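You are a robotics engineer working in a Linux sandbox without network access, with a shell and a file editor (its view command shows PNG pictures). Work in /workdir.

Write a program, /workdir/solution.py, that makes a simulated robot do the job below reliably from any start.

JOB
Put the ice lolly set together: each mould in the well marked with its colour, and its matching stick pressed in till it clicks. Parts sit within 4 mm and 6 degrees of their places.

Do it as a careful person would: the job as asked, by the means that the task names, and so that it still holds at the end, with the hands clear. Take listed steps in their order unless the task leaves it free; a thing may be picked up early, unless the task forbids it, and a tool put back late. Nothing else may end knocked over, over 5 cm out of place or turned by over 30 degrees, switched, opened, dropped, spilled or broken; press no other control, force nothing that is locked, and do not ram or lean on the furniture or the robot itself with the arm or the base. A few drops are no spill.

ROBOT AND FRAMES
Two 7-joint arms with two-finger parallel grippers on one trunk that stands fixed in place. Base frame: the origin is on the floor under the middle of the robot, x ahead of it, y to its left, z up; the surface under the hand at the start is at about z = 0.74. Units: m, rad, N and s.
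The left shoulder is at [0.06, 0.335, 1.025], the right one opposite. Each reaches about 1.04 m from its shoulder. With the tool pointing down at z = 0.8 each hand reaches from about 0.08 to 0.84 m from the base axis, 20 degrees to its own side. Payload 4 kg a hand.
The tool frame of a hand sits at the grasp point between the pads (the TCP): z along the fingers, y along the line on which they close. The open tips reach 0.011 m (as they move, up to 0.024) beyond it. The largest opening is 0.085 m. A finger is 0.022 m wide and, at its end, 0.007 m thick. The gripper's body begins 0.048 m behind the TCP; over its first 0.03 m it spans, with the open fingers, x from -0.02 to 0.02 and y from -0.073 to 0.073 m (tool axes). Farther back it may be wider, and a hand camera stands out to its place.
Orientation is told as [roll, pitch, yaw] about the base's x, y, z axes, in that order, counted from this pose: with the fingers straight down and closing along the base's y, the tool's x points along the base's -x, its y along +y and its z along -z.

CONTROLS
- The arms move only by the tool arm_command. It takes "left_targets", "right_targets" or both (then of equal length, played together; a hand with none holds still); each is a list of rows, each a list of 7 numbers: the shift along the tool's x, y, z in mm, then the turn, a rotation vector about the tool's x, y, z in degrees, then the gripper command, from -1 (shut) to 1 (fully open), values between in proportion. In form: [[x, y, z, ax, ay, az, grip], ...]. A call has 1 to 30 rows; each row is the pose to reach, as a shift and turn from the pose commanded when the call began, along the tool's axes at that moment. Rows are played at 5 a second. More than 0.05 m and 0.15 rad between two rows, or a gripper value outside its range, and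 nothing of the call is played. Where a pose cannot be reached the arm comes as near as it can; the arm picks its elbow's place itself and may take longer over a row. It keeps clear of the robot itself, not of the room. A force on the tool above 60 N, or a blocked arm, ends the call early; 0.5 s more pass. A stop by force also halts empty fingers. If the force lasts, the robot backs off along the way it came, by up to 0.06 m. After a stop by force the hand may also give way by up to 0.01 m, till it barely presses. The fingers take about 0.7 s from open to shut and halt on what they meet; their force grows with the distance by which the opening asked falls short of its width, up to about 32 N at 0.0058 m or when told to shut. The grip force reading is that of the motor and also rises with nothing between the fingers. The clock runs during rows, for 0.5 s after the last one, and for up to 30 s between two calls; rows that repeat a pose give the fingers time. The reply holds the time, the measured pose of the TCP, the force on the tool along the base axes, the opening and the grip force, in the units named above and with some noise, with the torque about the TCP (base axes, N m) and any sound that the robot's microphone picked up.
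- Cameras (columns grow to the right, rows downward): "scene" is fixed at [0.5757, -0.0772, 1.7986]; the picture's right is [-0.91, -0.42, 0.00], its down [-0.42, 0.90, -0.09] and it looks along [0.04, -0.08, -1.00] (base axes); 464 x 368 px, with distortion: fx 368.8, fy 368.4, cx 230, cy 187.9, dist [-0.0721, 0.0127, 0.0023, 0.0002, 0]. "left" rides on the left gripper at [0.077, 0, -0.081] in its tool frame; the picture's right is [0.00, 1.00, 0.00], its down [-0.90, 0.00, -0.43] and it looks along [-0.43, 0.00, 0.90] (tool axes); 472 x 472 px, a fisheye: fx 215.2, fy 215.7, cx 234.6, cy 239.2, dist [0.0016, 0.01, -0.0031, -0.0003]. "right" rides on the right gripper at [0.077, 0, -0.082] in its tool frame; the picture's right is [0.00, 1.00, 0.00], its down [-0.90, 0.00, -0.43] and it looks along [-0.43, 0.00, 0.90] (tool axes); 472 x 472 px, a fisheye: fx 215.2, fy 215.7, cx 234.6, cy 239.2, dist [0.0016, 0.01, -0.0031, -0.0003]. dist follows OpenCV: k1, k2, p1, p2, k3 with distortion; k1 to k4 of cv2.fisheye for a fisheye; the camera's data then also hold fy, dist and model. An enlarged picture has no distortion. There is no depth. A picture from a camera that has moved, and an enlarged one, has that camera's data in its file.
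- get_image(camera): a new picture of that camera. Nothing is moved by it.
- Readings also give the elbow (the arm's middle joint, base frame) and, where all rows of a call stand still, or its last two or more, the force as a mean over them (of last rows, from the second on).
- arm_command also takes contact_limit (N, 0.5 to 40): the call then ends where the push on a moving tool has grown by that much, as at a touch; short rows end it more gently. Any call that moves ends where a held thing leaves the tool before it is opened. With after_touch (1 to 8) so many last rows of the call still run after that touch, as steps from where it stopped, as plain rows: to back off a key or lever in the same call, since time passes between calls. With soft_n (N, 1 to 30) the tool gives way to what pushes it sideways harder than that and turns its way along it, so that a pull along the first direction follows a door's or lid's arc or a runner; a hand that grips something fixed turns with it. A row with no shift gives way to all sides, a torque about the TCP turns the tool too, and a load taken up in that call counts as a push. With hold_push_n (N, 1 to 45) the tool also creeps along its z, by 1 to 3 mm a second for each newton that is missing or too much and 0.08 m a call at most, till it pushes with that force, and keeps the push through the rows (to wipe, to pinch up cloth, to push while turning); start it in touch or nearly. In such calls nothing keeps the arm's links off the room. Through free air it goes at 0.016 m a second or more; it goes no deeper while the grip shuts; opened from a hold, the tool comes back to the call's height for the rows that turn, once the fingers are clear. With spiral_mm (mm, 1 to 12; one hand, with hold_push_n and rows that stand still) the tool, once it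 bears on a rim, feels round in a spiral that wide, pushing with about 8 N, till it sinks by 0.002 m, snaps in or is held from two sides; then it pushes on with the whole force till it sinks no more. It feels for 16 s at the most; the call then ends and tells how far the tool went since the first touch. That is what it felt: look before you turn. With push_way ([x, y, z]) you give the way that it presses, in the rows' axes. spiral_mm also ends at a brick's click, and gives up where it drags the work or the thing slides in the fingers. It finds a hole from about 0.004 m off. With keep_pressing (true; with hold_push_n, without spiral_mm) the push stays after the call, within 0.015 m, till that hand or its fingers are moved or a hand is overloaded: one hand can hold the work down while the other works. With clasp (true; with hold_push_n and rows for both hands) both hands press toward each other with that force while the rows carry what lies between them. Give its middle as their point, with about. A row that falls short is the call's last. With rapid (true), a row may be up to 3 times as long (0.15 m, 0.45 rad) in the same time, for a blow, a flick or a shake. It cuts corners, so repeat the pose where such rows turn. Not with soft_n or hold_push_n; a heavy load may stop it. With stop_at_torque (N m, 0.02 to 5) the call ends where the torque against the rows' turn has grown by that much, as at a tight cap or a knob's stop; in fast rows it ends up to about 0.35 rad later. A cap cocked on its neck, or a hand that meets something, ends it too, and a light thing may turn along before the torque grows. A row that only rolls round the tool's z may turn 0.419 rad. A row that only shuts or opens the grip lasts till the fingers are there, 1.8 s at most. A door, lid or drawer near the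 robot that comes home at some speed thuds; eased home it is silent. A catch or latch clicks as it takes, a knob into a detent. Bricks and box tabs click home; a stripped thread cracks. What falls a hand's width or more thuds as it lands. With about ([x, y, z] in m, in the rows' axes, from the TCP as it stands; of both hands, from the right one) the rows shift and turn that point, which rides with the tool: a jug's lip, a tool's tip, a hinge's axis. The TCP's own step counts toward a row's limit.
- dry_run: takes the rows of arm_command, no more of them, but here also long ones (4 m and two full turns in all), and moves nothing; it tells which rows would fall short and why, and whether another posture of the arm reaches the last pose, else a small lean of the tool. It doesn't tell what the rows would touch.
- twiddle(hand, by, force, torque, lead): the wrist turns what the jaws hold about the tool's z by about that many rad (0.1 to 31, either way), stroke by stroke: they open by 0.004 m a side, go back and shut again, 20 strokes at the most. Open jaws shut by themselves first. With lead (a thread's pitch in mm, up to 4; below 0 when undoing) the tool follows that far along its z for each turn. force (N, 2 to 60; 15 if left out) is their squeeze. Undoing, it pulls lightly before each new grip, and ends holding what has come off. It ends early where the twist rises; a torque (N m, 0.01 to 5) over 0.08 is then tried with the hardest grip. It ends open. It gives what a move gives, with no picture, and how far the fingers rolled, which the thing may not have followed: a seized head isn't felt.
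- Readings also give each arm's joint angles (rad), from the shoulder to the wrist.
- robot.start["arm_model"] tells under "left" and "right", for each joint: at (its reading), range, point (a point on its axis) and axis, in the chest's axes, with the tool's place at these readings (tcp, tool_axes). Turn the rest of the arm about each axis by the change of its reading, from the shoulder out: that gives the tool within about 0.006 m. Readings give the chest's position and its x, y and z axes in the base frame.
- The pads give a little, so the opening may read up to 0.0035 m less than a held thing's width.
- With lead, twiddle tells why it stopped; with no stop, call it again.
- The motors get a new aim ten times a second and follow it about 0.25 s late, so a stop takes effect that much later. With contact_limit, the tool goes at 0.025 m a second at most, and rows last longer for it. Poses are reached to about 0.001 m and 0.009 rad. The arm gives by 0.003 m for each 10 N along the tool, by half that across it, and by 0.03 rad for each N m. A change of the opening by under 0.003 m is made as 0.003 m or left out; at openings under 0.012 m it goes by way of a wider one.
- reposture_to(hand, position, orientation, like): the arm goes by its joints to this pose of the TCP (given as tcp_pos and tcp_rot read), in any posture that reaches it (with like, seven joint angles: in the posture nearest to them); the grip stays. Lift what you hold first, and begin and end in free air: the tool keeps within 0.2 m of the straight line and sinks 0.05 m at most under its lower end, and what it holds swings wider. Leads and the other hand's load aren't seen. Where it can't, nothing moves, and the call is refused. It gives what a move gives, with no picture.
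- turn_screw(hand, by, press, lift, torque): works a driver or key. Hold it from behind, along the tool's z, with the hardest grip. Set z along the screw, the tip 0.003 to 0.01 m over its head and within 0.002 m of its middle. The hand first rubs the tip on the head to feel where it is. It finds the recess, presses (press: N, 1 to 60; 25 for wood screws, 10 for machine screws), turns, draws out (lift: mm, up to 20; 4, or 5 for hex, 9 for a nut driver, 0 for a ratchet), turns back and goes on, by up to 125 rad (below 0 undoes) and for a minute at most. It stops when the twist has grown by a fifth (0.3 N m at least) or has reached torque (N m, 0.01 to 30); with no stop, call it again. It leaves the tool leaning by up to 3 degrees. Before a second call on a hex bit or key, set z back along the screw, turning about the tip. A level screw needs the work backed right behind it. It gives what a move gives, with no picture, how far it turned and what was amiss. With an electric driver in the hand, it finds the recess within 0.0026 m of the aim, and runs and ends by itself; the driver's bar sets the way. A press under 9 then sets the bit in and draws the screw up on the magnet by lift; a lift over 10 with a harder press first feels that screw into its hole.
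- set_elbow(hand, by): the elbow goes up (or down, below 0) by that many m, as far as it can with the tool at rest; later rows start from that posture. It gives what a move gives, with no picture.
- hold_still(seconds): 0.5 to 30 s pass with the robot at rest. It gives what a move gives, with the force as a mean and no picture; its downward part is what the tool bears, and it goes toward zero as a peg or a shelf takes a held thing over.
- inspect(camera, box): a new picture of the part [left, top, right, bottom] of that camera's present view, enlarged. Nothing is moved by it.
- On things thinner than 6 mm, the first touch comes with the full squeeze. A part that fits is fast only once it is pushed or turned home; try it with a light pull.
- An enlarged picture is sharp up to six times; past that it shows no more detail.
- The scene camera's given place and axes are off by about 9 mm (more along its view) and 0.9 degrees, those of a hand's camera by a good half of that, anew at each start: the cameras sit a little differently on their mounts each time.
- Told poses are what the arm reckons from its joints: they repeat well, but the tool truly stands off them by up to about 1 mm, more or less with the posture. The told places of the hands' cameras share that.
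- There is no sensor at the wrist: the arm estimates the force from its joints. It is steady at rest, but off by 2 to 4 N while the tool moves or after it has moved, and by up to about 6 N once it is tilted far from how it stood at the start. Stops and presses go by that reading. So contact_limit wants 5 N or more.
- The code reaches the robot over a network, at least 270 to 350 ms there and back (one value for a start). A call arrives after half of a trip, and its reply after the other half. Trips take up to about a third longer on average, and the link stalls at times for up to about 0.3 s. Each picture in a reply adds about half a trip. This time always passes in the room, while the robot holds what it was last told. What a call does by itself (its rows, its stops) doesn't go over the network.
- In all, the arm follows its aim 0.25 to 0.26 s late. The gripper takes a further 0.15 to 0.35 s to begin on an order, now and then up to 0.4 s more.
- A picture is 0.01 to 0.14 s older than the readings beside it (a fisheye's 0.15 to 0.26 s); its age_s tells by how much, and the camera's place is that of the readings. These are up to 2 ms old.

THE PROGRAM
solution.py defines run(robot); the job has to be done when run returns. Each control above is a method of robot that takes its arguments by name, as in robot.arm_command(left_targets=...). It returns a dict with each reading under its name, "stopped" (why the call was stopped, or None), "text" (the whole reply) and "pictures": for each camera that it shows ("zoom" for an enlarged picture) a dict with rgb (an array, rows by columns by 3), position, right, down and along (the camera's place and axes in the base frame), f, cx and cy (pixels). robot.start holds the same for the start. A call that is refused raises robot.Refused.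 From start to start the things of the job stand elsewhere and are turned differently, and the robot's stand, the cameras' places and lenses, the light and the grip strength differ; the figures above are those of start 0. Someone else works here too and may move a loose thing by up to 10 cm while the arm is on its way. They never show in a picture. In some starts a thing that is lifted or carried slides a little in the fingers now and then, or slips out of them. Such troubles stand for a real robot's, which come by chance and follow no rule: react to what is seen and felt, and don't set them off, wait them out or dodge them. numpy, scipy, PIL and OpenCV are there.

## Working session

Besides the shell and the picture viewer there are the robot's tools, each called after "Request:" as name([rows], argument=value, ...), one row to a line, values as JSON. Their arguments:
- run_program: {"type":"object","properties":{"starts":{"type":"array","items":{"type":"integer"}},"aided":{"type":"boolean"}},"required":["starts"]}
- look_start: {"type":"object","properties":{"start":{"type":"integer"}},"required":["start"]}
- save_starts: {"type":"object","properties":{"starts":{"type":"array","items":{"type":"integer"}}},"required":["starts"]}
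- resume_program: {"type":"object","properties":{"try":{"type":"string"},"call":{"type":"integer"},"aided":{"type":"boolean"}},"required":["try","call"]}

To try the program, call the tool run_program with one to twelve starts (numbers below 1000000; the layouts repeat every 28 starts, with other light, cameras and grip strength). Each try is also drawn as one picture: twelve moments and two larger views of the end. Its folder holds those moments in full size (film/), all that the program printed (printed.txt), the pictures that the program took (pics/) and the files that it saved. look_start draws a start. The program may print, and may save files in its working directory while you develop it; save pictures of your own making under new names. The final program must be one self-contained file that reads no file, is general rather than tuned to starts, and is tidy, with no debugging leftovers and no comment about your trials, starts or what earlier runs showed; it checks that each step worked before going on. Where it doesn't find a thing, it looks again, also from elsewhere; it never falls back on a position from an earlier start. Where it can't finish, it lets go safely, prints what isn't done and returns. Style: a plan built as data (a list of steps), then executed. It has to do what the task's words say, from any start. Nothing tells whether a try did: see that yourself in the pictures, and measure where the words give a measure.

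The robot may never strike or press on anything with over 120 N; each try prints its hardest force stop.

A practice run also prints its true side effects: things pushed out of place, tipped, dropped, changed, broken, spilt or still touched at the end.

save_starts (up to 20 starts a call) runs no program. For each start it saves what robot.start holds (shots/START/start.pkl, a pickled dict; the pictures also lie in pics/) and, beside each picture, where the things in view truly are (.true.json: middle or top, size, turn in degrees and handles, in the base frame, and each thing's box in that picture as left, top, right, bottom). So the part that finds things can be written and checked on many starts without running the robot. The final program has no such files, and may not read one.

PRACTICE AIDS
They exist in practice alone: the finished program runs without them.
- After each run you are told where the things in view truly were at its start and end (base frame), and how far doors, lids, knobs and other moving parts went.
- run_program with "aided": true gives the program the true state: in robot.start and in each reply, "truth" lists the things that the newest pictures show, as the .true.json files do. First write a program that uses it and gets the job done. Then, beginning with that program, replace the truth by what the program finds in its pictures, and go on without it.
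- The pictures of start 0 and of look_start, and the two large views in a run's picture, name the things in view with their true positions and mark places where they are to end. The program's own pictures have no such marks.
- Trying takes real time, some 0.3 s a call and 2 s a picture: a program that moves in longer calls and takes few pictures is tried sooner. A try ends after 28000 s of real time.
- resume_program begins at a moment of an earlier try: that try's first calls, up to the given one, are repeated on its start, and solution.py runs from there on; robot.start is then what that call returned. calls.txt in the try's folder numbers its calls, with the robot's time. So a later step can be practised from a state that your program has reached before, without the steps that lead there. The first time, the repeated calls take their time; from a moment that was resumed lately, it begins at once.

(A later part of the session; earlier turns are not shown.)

```bash
cd /workdir && cat src/f_body.py src/f_scene.py src/g_pilot.py
```

```text
# ---------------------------------------------------------------- the robot

@dataclass(eq=False)
class Thing:
    kind: str
    colour: str = ""
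    pose: np.ndarray = None
    seated: bool = False

    def __str__(self):
        return f"{self.colour} {self.kind}".strip()

    def boxes(self):
        return moved(self.pose, SOLIDS[self.kind])

    def pieces(self):
        return [carry(self.pose, piece) for piece in PIECES[self.kind]]

    def middle(self):
        return np.mean([pose[:3, 3] for pose, _ in self.boxes()], axis=0)

    def corners(self):
        return carry(self.pose, PLATE) if self.kind == "stand" else np.concatenate(self.pieces())


@dataclass
class Load:
    """A part in a hand; the grip tells how it sat there at the last look."""
    hand: str
    part: Thing
    grip: "Grip"


class Body:
    """The robot's controls in terms of poses, with its newest readings."""

    def __init__(self, robot):
        self.robot = robot
        self.readings = dict(robot.start)
        chest = np.array(robot.start["chest position"])
        self.arms = {hand: Arm(robot.start["arm_model"][hand], chest) for hand in HANDS}
        pictures = robot.start["pictures"]
        self.tints = {camera: grey_balance(picture["rgb"]) for camera, picture in pictures.items()}
        self.mounts = {camera: np.eye(4) for camera in pictures}
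        self.lenses = {hand: View(pictures[hand], hand, self.tints[hand]) for hand in HANDS}
        self.cameras = {hand: inverse(self.pose(hand)) @ self.lenses[hand].told for hand in HANDS}
        self.openings = dict.fromkeys(HANDS, OPEN)
        self.load = None
        self.sounds = []

    def pose(self, hand):
        axes = Rotation.from_euler("xyz", self.readings[f"{hand}_tcp_rot"]).as_matrix() @ TOOL_DOWN
        return frame(self.readings[f"{hand}_tcp_pos"], axes)

    def posture(self, hand):
        return np.array(self.readings[f"{hand}_joint angles"])

    def width(self, hand):
        return max(self.readings[f"{hand}_width"], 0.0)

    def holds(self, hand):
        return self.load is not None and self.load.hand == hand

    def held(self):
        """The part in the hand, where it is now."""
        load = self.load
        return Thing(load.part.kind, load.part.colour, self.pose(load.hand) @ inverse(load.grip.grasp))

    def boxes(self, hand):
        """The hand and what it holds, in the tool's frame."""
        held = moved(inverse(self.load.grip.grasp), SOLIDS[self.load.part.kind]) if self.holds(hand) else []
        return hand_boxes(self.width(hand)) + held

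    def note(self, reply):
        """Takes in a reply; a held part that has left the fingers is a setback."""
        self.readings.update(reply)
        self.sounds.append(str(reply.get("heard", "")))
        if self.load is not None and self.width(self.load.hand) < 0.002:
            part, self.load = self.load.part, None
            raise Setback(f"the {part} slipped out of the fingers")
        return reply

    def play(self, hand, rows, **stops):
        grip = 2 * self.openings[hand] / OPEN - 1
        targets = [[float(value) for value in (*(1000 * row[:3]), *np.degrees(row[3:]), grip)] for row in rows]
        try:
            return self.note(self.robot.arm_command(**{f"{hand}_targets": targets}, **stops))
        except self.robot.Refused as refusal:
            raise Setback(f"a move was refused: {refusal}") from refusal

    def slide(self, hand, goal, pace=0.025, **stops):
        """Moves the tool straight to a pose; tells whether it came there without a stop."""
        way = inverse(self.pose(hand)) @ goal
        way = np.r_[way[:3, 3], turn_vector(way[:3, :3])]
        needed = max(np.linalg.norm(way[:3]) / pace, np.linalg.norm(way[3:]) / 0.1)
        count = int(np.clip(np.ceil(needed), 1, 28))
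        rows = [way * min(i / count, 1) for i in range(1, count + 3)]
        return not self.play(hand, rows, **stops)["stopped"]

    def go(self, hand, goal, **options):
        if not self.slide(hand, goal, **options):
            raise Setback(f"the {hand} hand was stopped: {self.readings['stopped']}")
        if gap(self.pose(hand), goal)[0] > 0.008:
            raise Setback(f"the {hand} hand fell short of its aim")

    def grip(self, hand, width):
        if abs(width - self.openings[hand]) > 0.001:
            self.openings[hand] = width
            self.play(hand, [np.zeros(6)])

    def swing(self, hand, posture):
        """Goes by the joints to a posture; tells whether the robot agreed to."""
        goal = self.arms[hand].forward(posture)[0][0]
        angles = Rotation.from_matrix(goal[:3, :3] @ TOOL_DOWN).as_euler("xyz")
        try:
            reply = self.robot.reposture_to(hand=hand, position=goal[:3, 3].tolist(),
                                            orientation=angles.tolist(), like=posture.tolist())
        except self.robot.Refused:
            return False
        if self.note(reply)["stopped"]:
            raise Setback(f"the {hand} arm was stopped: {reply['stopped']}")
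        return True

    def look(self, hand, points=None, past_load=True):
        """A picture from a hand's camera: all of it, or enlarged round some points."""
        if points is None:
            reply, name = self.robot.get_image(camera=hand), hand
        else:
            lens = self.lenses[hand]
            pixels = lens.project(points, self.pose(hand) @ self.cameras[hand] @ self.mounts[hand])
            low, high = pixels.min(axis=0), pixels.max(axis=0)
            size = np.array(lens.paint.shape[::-1]) - 1
            half = np.clip((high - low).max() / 2 + 18, 45, 150)
            middle = np.clip((low + high) / 2, half, size - half)
            corners = [int(value) for value in (*(middle - half), *(middle + half))]
            reply, name = self.robot.inspect(camera=hand, box=corners), "zoom"
        self.note(reply)
        view = View(reply["pictures"][name], hand, self.tints[hand], self.mounts[hand])
        view.blinds = moved(self.pose(hand), finger_boxes(self.width(hand)) + [box((-20, -66, -92), (20, 66, -46))])
        if self.load is not None and past_load:
            view.blinds += [(pose, half + 0.003) for pose, half in self.held().boxes()]
            view.paint[view.covered_by(self.held().pieces())] = UNSURE
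        return view


# ---------------------------------------------------------------- what is known of the table

class Scene:
    """The things on the table; one whose place isn't known, or that is in a hand, has no pose."""

    def __init__(self):
        self.stand, self.leaflet = Thing("stand"), Thing("leaflet")
        self.holders = [Thing("holder", "wood"), Thing("holder", "wood")]
        self.parts = {(kind, colour): Thing(kind, colour) for kind in RESTS for colour in COLOURS}
        self.well_colours = None
        self.sure = False

    def loose(self):
        return [self.stand, *self.holders, *self.parts.values()]

    def known(self, without=None):
        return [thing for thing in [self.leaflet, *self.loose()] if thing.pose is not None and thing is not without]

    def obstacles(self, without=None):
        return [TABLE_TOP, *ROOM, *(solid for thing in self.known(without) for solid in thing.boxes())]

    def well(self, colour):
        return self.stand.pose @ frame(WELLS[self.well_colours.index(colour)] + SEAT_HEIGHT * Z)

    def seat(self, part):
        """Where a part belongs: a mould in its well, a stick in its mould."""
        mould = self.parts["mould", part.colour]
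        return mould.pose if part.kind == "stick" and mould.seated else self.well(part.colour)

    def in_place(self, part):
        distance, angle = twin_gap(part.pose @ frame(-0.02 * Z), self.well(part.colour) @ frame(-0.02 * Z))
        return distance < 0.0045 and angle < np.radians(6)

    def fit(self, thing, views, spread=None, reach=0.006):
        if thing.kind == "stand":
            shapes = {colour: [LABEL + site] for colour, site in zip(self.well_colours, LABELS)}
        else:
            shapes = {thing.colour: PIECES[thing.kind]}
        spread = spread or (FLAT if thing.kind in ("stand", "holder") else SEATED if thing.seated else LYING)
        return fit_pose(shapes, views, thing.pose, spread, reach, self.known(without=thing))

    def doubts(self, view, point):
        """The things round a point that a view shows not to be where they were."""
        fits = {thing: self.fit(thing, [view]) for thing in self.loose()
                if thing.pose is not None and np.linalg.norm(thing.middle() - point) < 0.33}
        return [thing for thing, fit in fits.items()
                if fit.fails() or fit.holds(0.8, 0.15) and gap(fit.pose, thing.pose)[0] > 0.008]

    def place_stand(self, pose):
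        """Puts the stand at a pose, with the parts that sit in it."""
        for part in self.parts.values():
            if part.seated and self.stand.pose is not None and part.pose is not None:
                part.pose = pose @ inverse(self.stand.pose) @ part.pose
        self.stand.pose = pose
        for part in self.parts.values():
            if part.seated and part.pose is None:
                part.pose = self.well(part.colour)

    def refresh_stand(self, views):
        fit = None if self.stand.pose is None else self.fit(self.stand, views)
        if fit is None or not fit.holds(0.7):
            found = find_stand(views, self.well_colours)
            if found is not None:
                self.well_colours = found[1]
                self.place_stand(found[0])
                fit = self.fit(self.stand, views, reach=0.01)
        if fit is not None and fit.holds(0.5):
            self.place_stand(fit.pose)
        elif fit is not None and fit.fails():
            self.stand.pose = None
            for part in self.parts.values():
                part.pose = None if part.seated else part.pose

    def refresh(self, views, held=None):
        """Checks all things against the views, and searches them for those that are not where they were."""
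        self.refresh_stand(views)
        if self.stand.pose is None:
            return
        if self.leaflet.pose is None:
            self.leaflet.pose = find_leaflet(views, self.well_colours)
        for thing in self.loose()[1:]:
            if thing.pose is not None:
                nearest = sorted(views, key=lambda view: np.linalg.norm(view.pose[:3, 3] - thing.middle()))
                fit = self.fit(thing, nearest[:4])
                if fit.fails():
                    thing.pose, thing.seated = None, False
                elif fit.holds(0.7, 0.2):
                    thing.pose = fit.pose
        for colour in ("wood", *COLOURS):
            while wanted := [thing for thing in self.missing(held) if thing.colour == colour]:
                found = search(sorted({thing.kind for thing in wanted}), colour, views, self.known())
                if found is None:
                    break
                next(thing for thing in wanted if thing.kind == found[0]).pose = found[1].pose
        for part in self.parts.values():
            part.seated = part.pose is not None and (part.seated or part.kind == "mould") and self.in_place(part)

    def missing(self, held=None):
        return [thing for thing in self.loose() if thing.pose is None and thing is not held]

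    def hints(self, thing, views):
        """Places where a patch of a missing thing's colour shows, the largest first."""
        found = patches(views, thing.kind, thing.colour, self.known()) if thing.colour else []
        places = []
        for view, blob, _ in sorted(found, key=lambda patch: -len(patch[1])):
            place = view.at_height(blob.mean(axis=0), TABLE + 0.03)[0]
            if all(np.linalg.norm(place - other) > 0.12 for other in places):
                places.append(place)
        return places


# ---------------------------------------------------------------- moving about

SWIVELS = np.linspace(-1.4, 1.4, 15)
SIDE = {"left": 1, "right": -1}
SIGHT = turn(-0.25 * Y) @ Z


def leaning(position, yaw, lean):
    """A tool pose that points down and by lean ahead, turned by yaw."""
    return frame(position, turn(yaw * Z) @ turn(-lean * Y) @ TOOL_DOWN)


def link_points(joints):
    """Points along the upper arm and the forearm, from the joints' points."""
    shoulder, elbow, wrist = (joints[..., None, i, :] for i in (1, 3, 5))
    shares = np.linspace(0, 1, 5)[:, None]
    return np.concatenate([shoulder + shares[2:] * (elbow - shoulder), elbow + shares[1:] * (wrist - elbow)], axis=-2)


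class Pilot:
    """Finds postures and ways for an arm, and takes it along them; the other arm waits aside."""

    def __init__(self, body, scene):
        self.body, self.scene = body, scene
        self.parked = set()

    def postures(self, hand, paths):
        """For tool paths (n by m poses): the cost of the best way to hold the arm, and its m postures."""
        arm, count = self.body.arms[hand], paths.shape[:2]
        q = arm.solve(paths.reshape(-1, 4, 4), SWIVELS).reshape(*count, len(SWIVELS), 7)
        slack = np.minimum(q - arm.low, arm.high - q)
        bend, wrist = q[..., 3].min(axis=1), np.abs(q[..., 5]).min(axis=1)
        slack = np.delete(slack, 3, axis=-1).min(axis=(1, 3))
        folded = arm.high[3] - q[..., 3].max(axis=1)
        jerk = np.abs(q - q[:, :1]).max(axis=(1, 3))
        cost = (0.4 * np.abs(SWIVELS - 0.4 * SIDE[hand]) + 6 * np.maximum(0, 0.45 - slack)
                + 4 * np.maximum(0, 0.7 - bend) + 4 * np.maximum(0, 0.3 - folded)
                + 3 * np.maximum(0, 0.5 - wrist) + np.maximum(0, jerk - 0.5)
                + 0.1 * np.abs(q[:, 0] - self.body.posture(hand)).max(axis=-1))
        cost[(slack < 0.12) | (bend < 0.22) | (folded < 0.04) | (wrist < 0.15) | (jerk > 1.3)] = np.inf
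        usable = np.isfinite(cost)
        if usable.any():
            links = link_points(arm.forward(q[:, 0][usable])[1])
            cost[usable] += np.where(box_distance(links, [TABLE_TOP, *ROOM, ANYTHING]).min(axis=(1, 2)) < 0.055,
                                     np.inf, 0)
        best = cost.argmin(axis=1)
        return cost.min(axis=1), q[np.arange(count[0]), :, best]

    def raised(self, hand, posture, height):
        """A posture with the tool higher by about that much, drawn in where the arm is at its length."""
        arm = self.body.arms[hand]
        for _ in range(int(np.ceil(height / 0.04))):
            tool = arm.forward(posture)[0][0]
            inward = unit(arm.shoulder - tool[:3, 3]) * (1, 1, 0)
            steps = [shifted(tool, 0.04 * Z + pull * inward) for pull in (0, 0.01, 0.02, -0.02)]
            higher, arrived = arm.refine([posture] * len(steps), np.array(steps), 10)
            usable = arrived & (arm.slack(higher) > 0.05) & (higher[:, 3] > 0.2)
            if not usable.any():
                break
            posture = higher[np.argmax(usable)]
        return posture

    def is_free(self, hand, start, end, obstacles):
        """Whether the joints can turn evenly between two postures with everything kept well clear."""
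        q = np.linspace(start, end, int(np.abs(end - start).max() / 0.04) + 2)
        tools, joints, _ = self.body.arms[hand].forward(q)
        return (clearance(tools, self.body.boxes(hand), obstacles).min() > 0.022
                and box_distance(link_points(joints), obstacles).min() > 0.055)

    def swing(self, hand, posture, splits=3):
        """Turns the joints to a posture, in halves where the robot finds the way too wide."""
        start = self.body.posture(hand)
        if np.abs(posture - start).max() < 0.02 or self.body.swing(hand, posture):
            return
        if splits == 0:
            raise Setback(f"the {hand} arm found no way")
        self.swing(hand, (start + posture) / 2, splits - 1)
        self.swing(hand, posture, splits - 1)

    def travel(self, hand, goal, posture=None):
        """Takes the tool to a pose: straight up as far as needed, over by the joints, and straight down."""
        body, arm = self.body, self.body.arms[hand]
        if posture is None:
            cost, postures = self.postures(hand, goal[None, None])
            if not np.isfinite(cost[0]):
                raise Setback(f"a pose is out of the {hand} arm's reach")
            posture = postures[0, 0]
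        self.parked.discard(hand)
        start, end = body.posture(hand), arm.refine(posture, goal)[0][0]
        obstacles = self.scene.obstacles() + ([] if self.scene.sure else [ANYTHING])
        middle = self.postures(hand, leaning((0.5, 0.2 * SIDE[hand], 1.08), 0, 0.3)[None, None])[1][0, 0]
        lifts = sorted(itertools.product((0, 0.04, 0.08, 0.12, 0.2), repeat=2), key=sum)
        for detour, (rise, fall) in itertools.product(([], [middle]), lifts):
            way = [self.raised(hand, start, rise), *detour, self.raised(hand, end, fall)]
            if all(self.is_free(hand, a, b, obstacles) for a, b in zip(way, way[1:])):
                break
        else:
            raise Setback(f"there is no free way for the {hand} arm")
        if rise:
            body.go(hand, arm.forward(way[0])[0][0])
        for stop in way[1:]:
            self.swing(hand, stop)
        body.go(hand, goal)

    def park(self, hand):
        if hand not in self.parked:
            self.travel(hand, leaning((0.33, 0.62 * SIDE[hand], 1.08), 0.3 * SIDE[hand], 0.1))
            self.parked.add(hand)

    def make_room_for(self, hand):
        self.park(HANDS[1 - HANDS.index(hand)])

    def viewpoints(self, hand, target, count):
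        """Tool poses from which a hand's camera sees a point, as unlike each other as the arm can make them."""
        eye = self.body.cameras[hand][:3, 3]
        grid = np.array(list(itertools.product(np.arange(-np.pi, np.pi, np.pi / 8), (-0.2, 0.05, 0.35, 0.6),
                                               (0.22, 0.27, 0.33, 0.42))))
        poses = np.array([leaning(target, yaw, lean) @ frame(-eye - distance * SIGHT) for yaw, lean, distance in grid])
        cost = self.postures(hand, poses[:, None])[0] + 6 * grid[:, 2]
        cost[clearance(poses, self.body.boxes(hand), [ANYTHING, *self.scene.obstacles()]) < 0.025] = np.inf
        sights, sides = poses[:, :3, :3] @ SIGHT, poses[:, :3, 1]
        novelty, chosen = 2 - 2 * np.linalg.norm(sights + Z, axis=1), []
        while len(chosen) < count and np.isfinite(cost).any():
            best = np.argmin(cost - novelty)
            cost[best] = np.inf
            apart = 4 * np.linalg.norm(sights - sights[best], axis=1) + np.linalg.norm(sides - sides[best], axis=1)
            novelty = np.minimum(novelty, apart) if chosen else np.minimum(apart, 3)
            chosen.append(best)
        return list(poses[chosen])
```

```bash
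cd /workdir && cat src/h_grips.py src/x_rec.py build.sh rp.py
```

```text
# ---------------------------------------------------------------- choosing grips and stops on the way

@dataclass(eq=False)
class Grip:
    """A way to hold a part, and how unwelcome it is.

    Grasp is the tool's pose in the part's frame. Aim is that pose before the fingers close: where it
    differs, they come on askew and turn the part on the table as they close."""
    grasp: np.ndarray
    aim: np.ndarray
    width: float
    opening: float
    cost: float


# Part, closing axis, width, height on the part's axis, fingertips past that point (all mm), and the cost
# of each tilt (degrees from the part's axis; below 0 the camera is on the side of the part's foot).
GRIP_TABLE = [
    ("mould", X, 49.5, -16, 0, {-25: 0, -36: 0.1, -14: 0.4, 0: 1.2, 18: 1.5, 34: 1.8}),
    ("mould", Y, 25.6, -16, 0, {-25: 0, -36: 0.1, -14: 0.4, 0: 1.2, 18: 1.5, 34: 1.8}),
    ("mould", X, 49.5, -12, 2, {-48: 0.5, -60: 0.9}),
    ("mould", Y, 25.6, -12, 8, {-48: 0.5, -60: 0.9}),
    ("mould", X, 48, -24, 6, {-75: 1.2, -90: 1.2, -110: 1.2, 70: 1.5, 90: 1.2, 110: 1.2}),
    ("mould", Y, 24, -24, 10, {-75: 1.2, -90: 1.2, -110: 1.2, 70: 1.5, 90: 1.2, 110: 1.2}),
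    ("mould", X, 44, -68, 1, {-135: 1.5, 135: 1.5}),
    ("stick", X, 28, 18, 1, {-50: 0, -58: 0.2, -44: 0.4}),
    ("stick", X, 28, 21, 2.5, {-66: 0.6, -75: 1.2}),
    ("stick", X, 28, 24, 11, {-30: 0, -15: 0.3, 0: 0.6, 18: 1.2, 34: 1.5}),
    ("stick", X, 28, 23, 4.5, {-90: 0.5, -106: 0.5, 75: 1.0, 90: 0.6, 106: 0.5}),
    ("stick", X, 28, 29, 2, {-122: 0.9, 122: 0.9}),
    ("stick", Y, 12, 25, 11, {-42: 0.3, -30: 0.2, -15: 0.4, 0: 0.7, 18: 1.3, 34: 1.6}),
    ("stick", Y, 12, 26, 6, {-55: 0.8, -75: 1.2, -90: 1.2, 75: 1.2, 90: 1.2}),
    ("stick", X, 57.6, 1.7, 7, {-75: 1.6, -90: 1.4, -106: 1.4, -130: 1.5, 75: 1.6, 90: 1.4, 106: 1.4, 130: 1.5}),
    ("stick", X, 12, -30, 9, {-80: 2, -106: 1.8, -130: 1.8, -148: 2, 80: 2, 106: 1.8, 130: 1.8, 148: 2}),
    ("stick", X, 12, -48, 7, {-80: 2.3, -106: 2.1, -130: 2.1, -150: 2.3, 80: 2.3, 106: 2.1, 130: 2.1, 150: 2.3}),
    ("stick", X, 12, -54, 4, {-106: 2.6, -118: 2.6, -132: 2.6, 106: 2.6, 118: 2.6, 132: 2.6}),
]
SKEWS = {-48: (-45, -25, 25, 45)}
NEAR = 0.045
LIFTS = {"table": 0.05, "rim": 0.11, "seat": 0.11}


def grips_for(kind):
    grips = []
    for part, closing, width, height, past, costs in GRIP_TABLE:
        skews = np.radians([0, *SKEWS.get(height, ())])
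        for tilt, side, skew in itertools.product(costs if part == kind else (), (0, np.pi), skews):
            axes = turn((side + closing[0] * np.pi / 2) * Z) @ turn(np.radians(tilt) * Y) @ TOOL_DOWN
            back = frame((past / 1000 - tip_reach(width / 1000)) * Z)
            up = RESTS[kind][0][2, :3] * (1, np.sign(-axes[1, 2]), 1)
            grasp, aim = (frame(mm(0, 0, height), turn(angle * up) @ axes) @ back for angle in (0, skew))
            opening = (width + 11 + 45 * abs(skew)) / 1000
            grips.append(Grip(grasp, aim, width / 1000, opening, costs[tilt] + 1.5 * abs(skew)))
    return grips


def backed(tools, distance):
    return tools @ frame(-distance * Z)


def hovering(tools):
    """Where the empty hand comes to a grip from, and leaves it by."""
    return shifted(backed(tools, 0.075), 0.03 * Z)


@dataclass
class Move:
    """One carry of a part: by which hand and grip, to what sort of place, and to what pose there."""
    hand: str
    grip: Grip
    place: str
    pose: np.ndarray


class Planner:
    """Finds the next carry of a part: to its seat, or to a stop from where another grip will do that."""

    def __init__(self, pilot, scene):
        self.pilot, self.scene = pilot, scene
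        self.grips = {kind: grips_for(kind) for kind in RESTS}

    def ways(self, hand, tools, place):
        """The cost and the postures of the arm at grips, over them, and backed away from them."""
        return self.pilot.postures(hand, np.stack([tools, shifted(tools, LIFTS[place] * Z), hovering(tools)], axis=1))

    def costs(self, tools, grip, place, obstacles, slack=0.0):
        """For each tool pose and hand, the cost of taking or leaving a part; endless where it can't be done."""
        costs = np.full((len(tools), len(HANDS)), np.inf)
        boxes = hand_boxes(grip.opening, grip.width)
        rows = np.flatnonzero((tools[:, 2, 2] < -0.1) & (clearance(tools, boxes, [TABLE_TOP], 0.002) > 0.001 - slack))
        if len(rows):
            costs[rows] = np.array([self.ways(hand, tools[rows], place)[0] for hand in HANDS]).T
            rows = np.flatnonzero(np.isfinite(costs).any(axis=1))
        if len(rows):
            tools = tools[rows]
            path = np.stack([*(backed(tools, back) for back in (0, 0.015, 0.03, NEAR)), hovering(tools),
                             *(shifted(tools, up * Z) for up in (0.02, 0.045, 0.075))], axis=1)
            room = clearance(path, boxes, obstacles[1:], 0.008).min(axis=1)
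            costs[rows] += np.where(room > 0.0005 - slack, 150 * (0.008 - room), np.inf)[:, None]
        return costs

    def pick_costs(self, part, grip, obstacles):
        """The cost for each hand of taking a part with a grip where it is."""
        aim = part.pose @ grip.aim
        if not np.allclose(grip.aim, grip.grasp):
            turned = aim @ inverse(grip.grasp)
            if abs(turned[2, 2] - part.pose[2, 2]) > 0.1 or clearance(turned, SOLIDS[part.kind], obstacles[1:]) < 0:
                return np.full(len(HANDS), np.inf)
        return self.costs(aim[None], grip, "table", obstacles)[0]

    def perches(self, part):
        """A stick can wait askew on the rim of its own mould, with its blade inside."""
        if part.kind == "mould":
            return []
        return [shifted(self.scene.seat(part), 0.006 * Z) @ frame(axes=turn(np.radians(yaw) * Z))
                for yaw in (-60, -40, 40, 60, 90)]

    def spots(self, part, obstacles):
        """Poses of the part at rest on free stretches of the table."""
        points = np.array(list(itertools.product(np.arange(0.38, 0.75, 0.03), np.arange(-0.65, 0.36, 0.03), [TABLE])))
        room = box_distance(points + 0.02 * Z, obstacles[1:]).min(axis=1)
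        merit = np.minimum(room, 0.15) - 0.15 * np.linalg.norm(points[:, :2] - (0.52, -0.05), axis=1)
        chosen = []
        for i in np.argsort(-merit):
            if room[i] > 0.08 and len(chosen) < 8 and all(np.linalg.norm(points[i] - other) > 0.11 for other in chosen):
                chosen.append(points[i])
        rests = RESTS[part.kind][:2 if part.kind == "mould" else 1]
        return [level(*point[:2], yaw) @ rest for point in chosen for yaw in np.arange(12) * np.pi / 6 for rest in rests]

    def hindrance(self, sticks, others):
        """How much harder some sticks are to press in once the others stand in their moulds."""
        extra = [solid for other in others for solid in moved(self.scene.seat(other), SOLIDS["stick"])]
        total = 0
        for stick, (sign, added) in itertools.product(sticks, ((1, extra), (-1, []))):
            obstacles, seat = self.scene.obstacles(without=stick) + added, self.scene.seat(stick)
            total += sign * min(4, *(grip.cost + self.costs((seat @ grip.grasp)[None], grip, "seat", obstacles).min()
                                     for grip in self.grips["stick"][:6]))
        return total

    def next_move(self, part, load=None, shunned=(), places=("seat", "rim", "table")):
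        """The best next carry of a part, from where it lies or from the hand; None if there is none."""
        obstacles = self.scene.obstacles(without=part)
        grips = self.grips[part.kind] + ([load.grip] if load else [])
        own = np.array([grip.cost + 1.5 * shunned.count(grip) for grip in grips])
        if load:
            entry = np.full((len(HANDS), len(grips)), np.inf)
            entry[HANDS.index(load.hand), -1] = 0
            own[-1] = np.inf
        else:
            entry = np.array([self.pick_costs(part, grip, obstacles) for grip in grips]).T + own
        to_go = np.full_like(entry, np.inf)
        stops = np.empty(entry.shape, object)
        layers = [("seat", 0, lambda: [self.scene.seat(part)]), ("rim", 3, lambda: self.perches(part)),
                  ("table", 3, lambda: self.spots(part, obstacles))]
        for place, price, find in layers:
            poses = np.array([pose @ twin for pose in find() for twin in (np.eye(4), HALF_TURN)])
            if place not in places or not np.isfinite(entry).any() or len(poses) == 0:
                continue
            costs = np.full((len(poses), *entry.shape), np.inf)
            for column, grip in enumerate(grips):
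                if np.isfinite(entry[:, column]).any() or grip.cost < 1:
                    costs[..., column] = self.costs(poses @ grip.grasp, grip, place, obstacles, 0.002 * (load is not None and grip is load.grip))
            for _ in range(2):
                onward = 0 if place == "seat" else price + (costs + own + to_go).min(axis=(1, 2), keepdims=True)
                totals = costs + (np.minimum(onward, 50) if load and place == "table" else onward)
                for index in map(tuple, np.argwhere(totals.min(axis=0) < to_go)):
                    best = totals[(slice(None), *index)].argmin()
                    to_go[index], stops[index] = totals[(best, *index)], (place, poses[best])
            if (entry + to_go).min() < 4.5:
                break
        self.last_cost = (entry + to_go).min()  #DEV
        if not np.isfinite(entry + to_go).any():
            return None
        row, column = np.unravel_index(np.argmin(entry + to_go), entry.shape)
        return Move(HANDS[row], grips[column], *stops[row, column])


LOG=[]
def log(*a):
    out=[]; i=0; a=list(a)
    while i<len(a):
        x=a[i]
        if isinstance(x,Fit):
            D=a[i+1]; out.append('seen %.2f agree %.2f bare %.2f d %s r %s'%(x.seen,x.agree,x.bare,np.round((x.pose[:3,3]-D[:3,3])*1000,1),np.round(np.degrees(turn_vector(x.pose[:3,:3]@D[:3,:3].T)),1))); i+=1
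        elif isinstance(x,Move):
            g=x.grip; out.append('%s %.0f/%.0f%s %s %s'%(x.hand,g.width*1000,np.degrees(np.arccos(-g.grasp[2,2]))*np.sign(g.grasp[2,0]+1e-9),'' if np.allclose(g.aim,g.grasp,atol=0.2) else 'skew',x.place,np.round(x.pose[:2,3],3)))
        elif isinstance(x,(float,np.floating)): out.append('%.4f'%x)
        elif isinstance(x,tuple): out.append(str(np.round(x,4)))
        else: out.append(str(x))
        i+=1
    LOG.append('[%d] '%CALLS[0]+' '.join(out))
CALLS=[0]
_print=print
def print(*a,**k):
    _print(*a,**k); log('>>>>',*a)
import pickle, time, traceback
class Recorder:
    """dev only: logs calls and replies (without pixels) for offline replay"""
    def __init__(s, robot):
        s._r=robot; s.Refused=robot.Refused; s.start=robot.start; s._log=[('start',{},s._strip(robot.start))]
    def _strip(s,o):
        o=dict(o); o['pictures']={k:{**p,'rgb':cv2.imencode('.png',p['rgb'])[1]} for k,p in o.get('pictures',{}).items()}; return o
    def __getattr__(s,name):
        f=getattr(s._r,name)
        def call(**kw):
            CALLS[0]+=1
            try: o=f(**kw)
            except s.Refused as e:
                s._log.append((name,kw,('refused',str(e)))); raise
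            s._log.append((name,kw,s._strip(o))); return o
        return call
    def _save(s): pickle.dump(s._log,open('rec.pkl','wb'))
_run=run
def run(robot):
    rec=Recorder(robot); t0=time.process_time()
    try: _run(rec)
    except Exception: traceback.print_exc(file=__import__('sys').stdout)
    finally:
        rec._save(); open('log.txt','w').write('\n'.join(LOG)+'\n'); print('calls',len(rec._log),'cpu %.0f'%(time.process_time()-t0))
#!/bin/bash
# build.sh          -> final solution ;  build.sh dev [extra files] -> with recorder
cd /workdir
if [ "$1" = dev ]; then shift; cat src/[a-w]_*.py "$@" src/x_rec.py > solution.py; else cat src/[a-w]_*.py | grep -v "#DEV" > solution.py; fi
python3 -m py_compile solution.py && wc -l solution.py
import pickle,glob,cv2,numpy as np,warnings
np.set_printoptions(precision=4,suppress=True,linewidth=170)
def source(files=None):
    return ''.join(open(f).read() for f in files or sorted(glob.glob('/workdir/src/[a-w]_*.py')))
def load(run,start=None):
    d=glob.glob('/workdir/runs/%03d_start%s'%(int(run),'*' if start is None else start))[0]
    L=pickle.load(open(d+'/rec.pkl','rb'))
    for n,kw,o in L:
        if isinstance(o,dict):
            for p in o['pictures'].values(): p['rgb']=cv2.imdecode(p['rgb'],cv2.IMREAD_UNCHANGED)
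    return L
class End(BaseException): pass
class Replay:
    class Refused(Exception): pass
    def __init__(s,run,start=None,loose=False):
        s.L=load(run,start); s.start=s.L[0][2]; s.i=0; s.loose=loose
    def __getattr__(s,name):
        def call(**kw):
            s.i+=1
            if s.i>=len(s.L): raise End('log over')
            n,k,o=s.L[s.i]
            if n!=name: raise End(f'diverged at {s.i}: {name} vs {n}')
            if isinstance(o,tuple): raise s.Refused(o[1])
            return o
        return call
```

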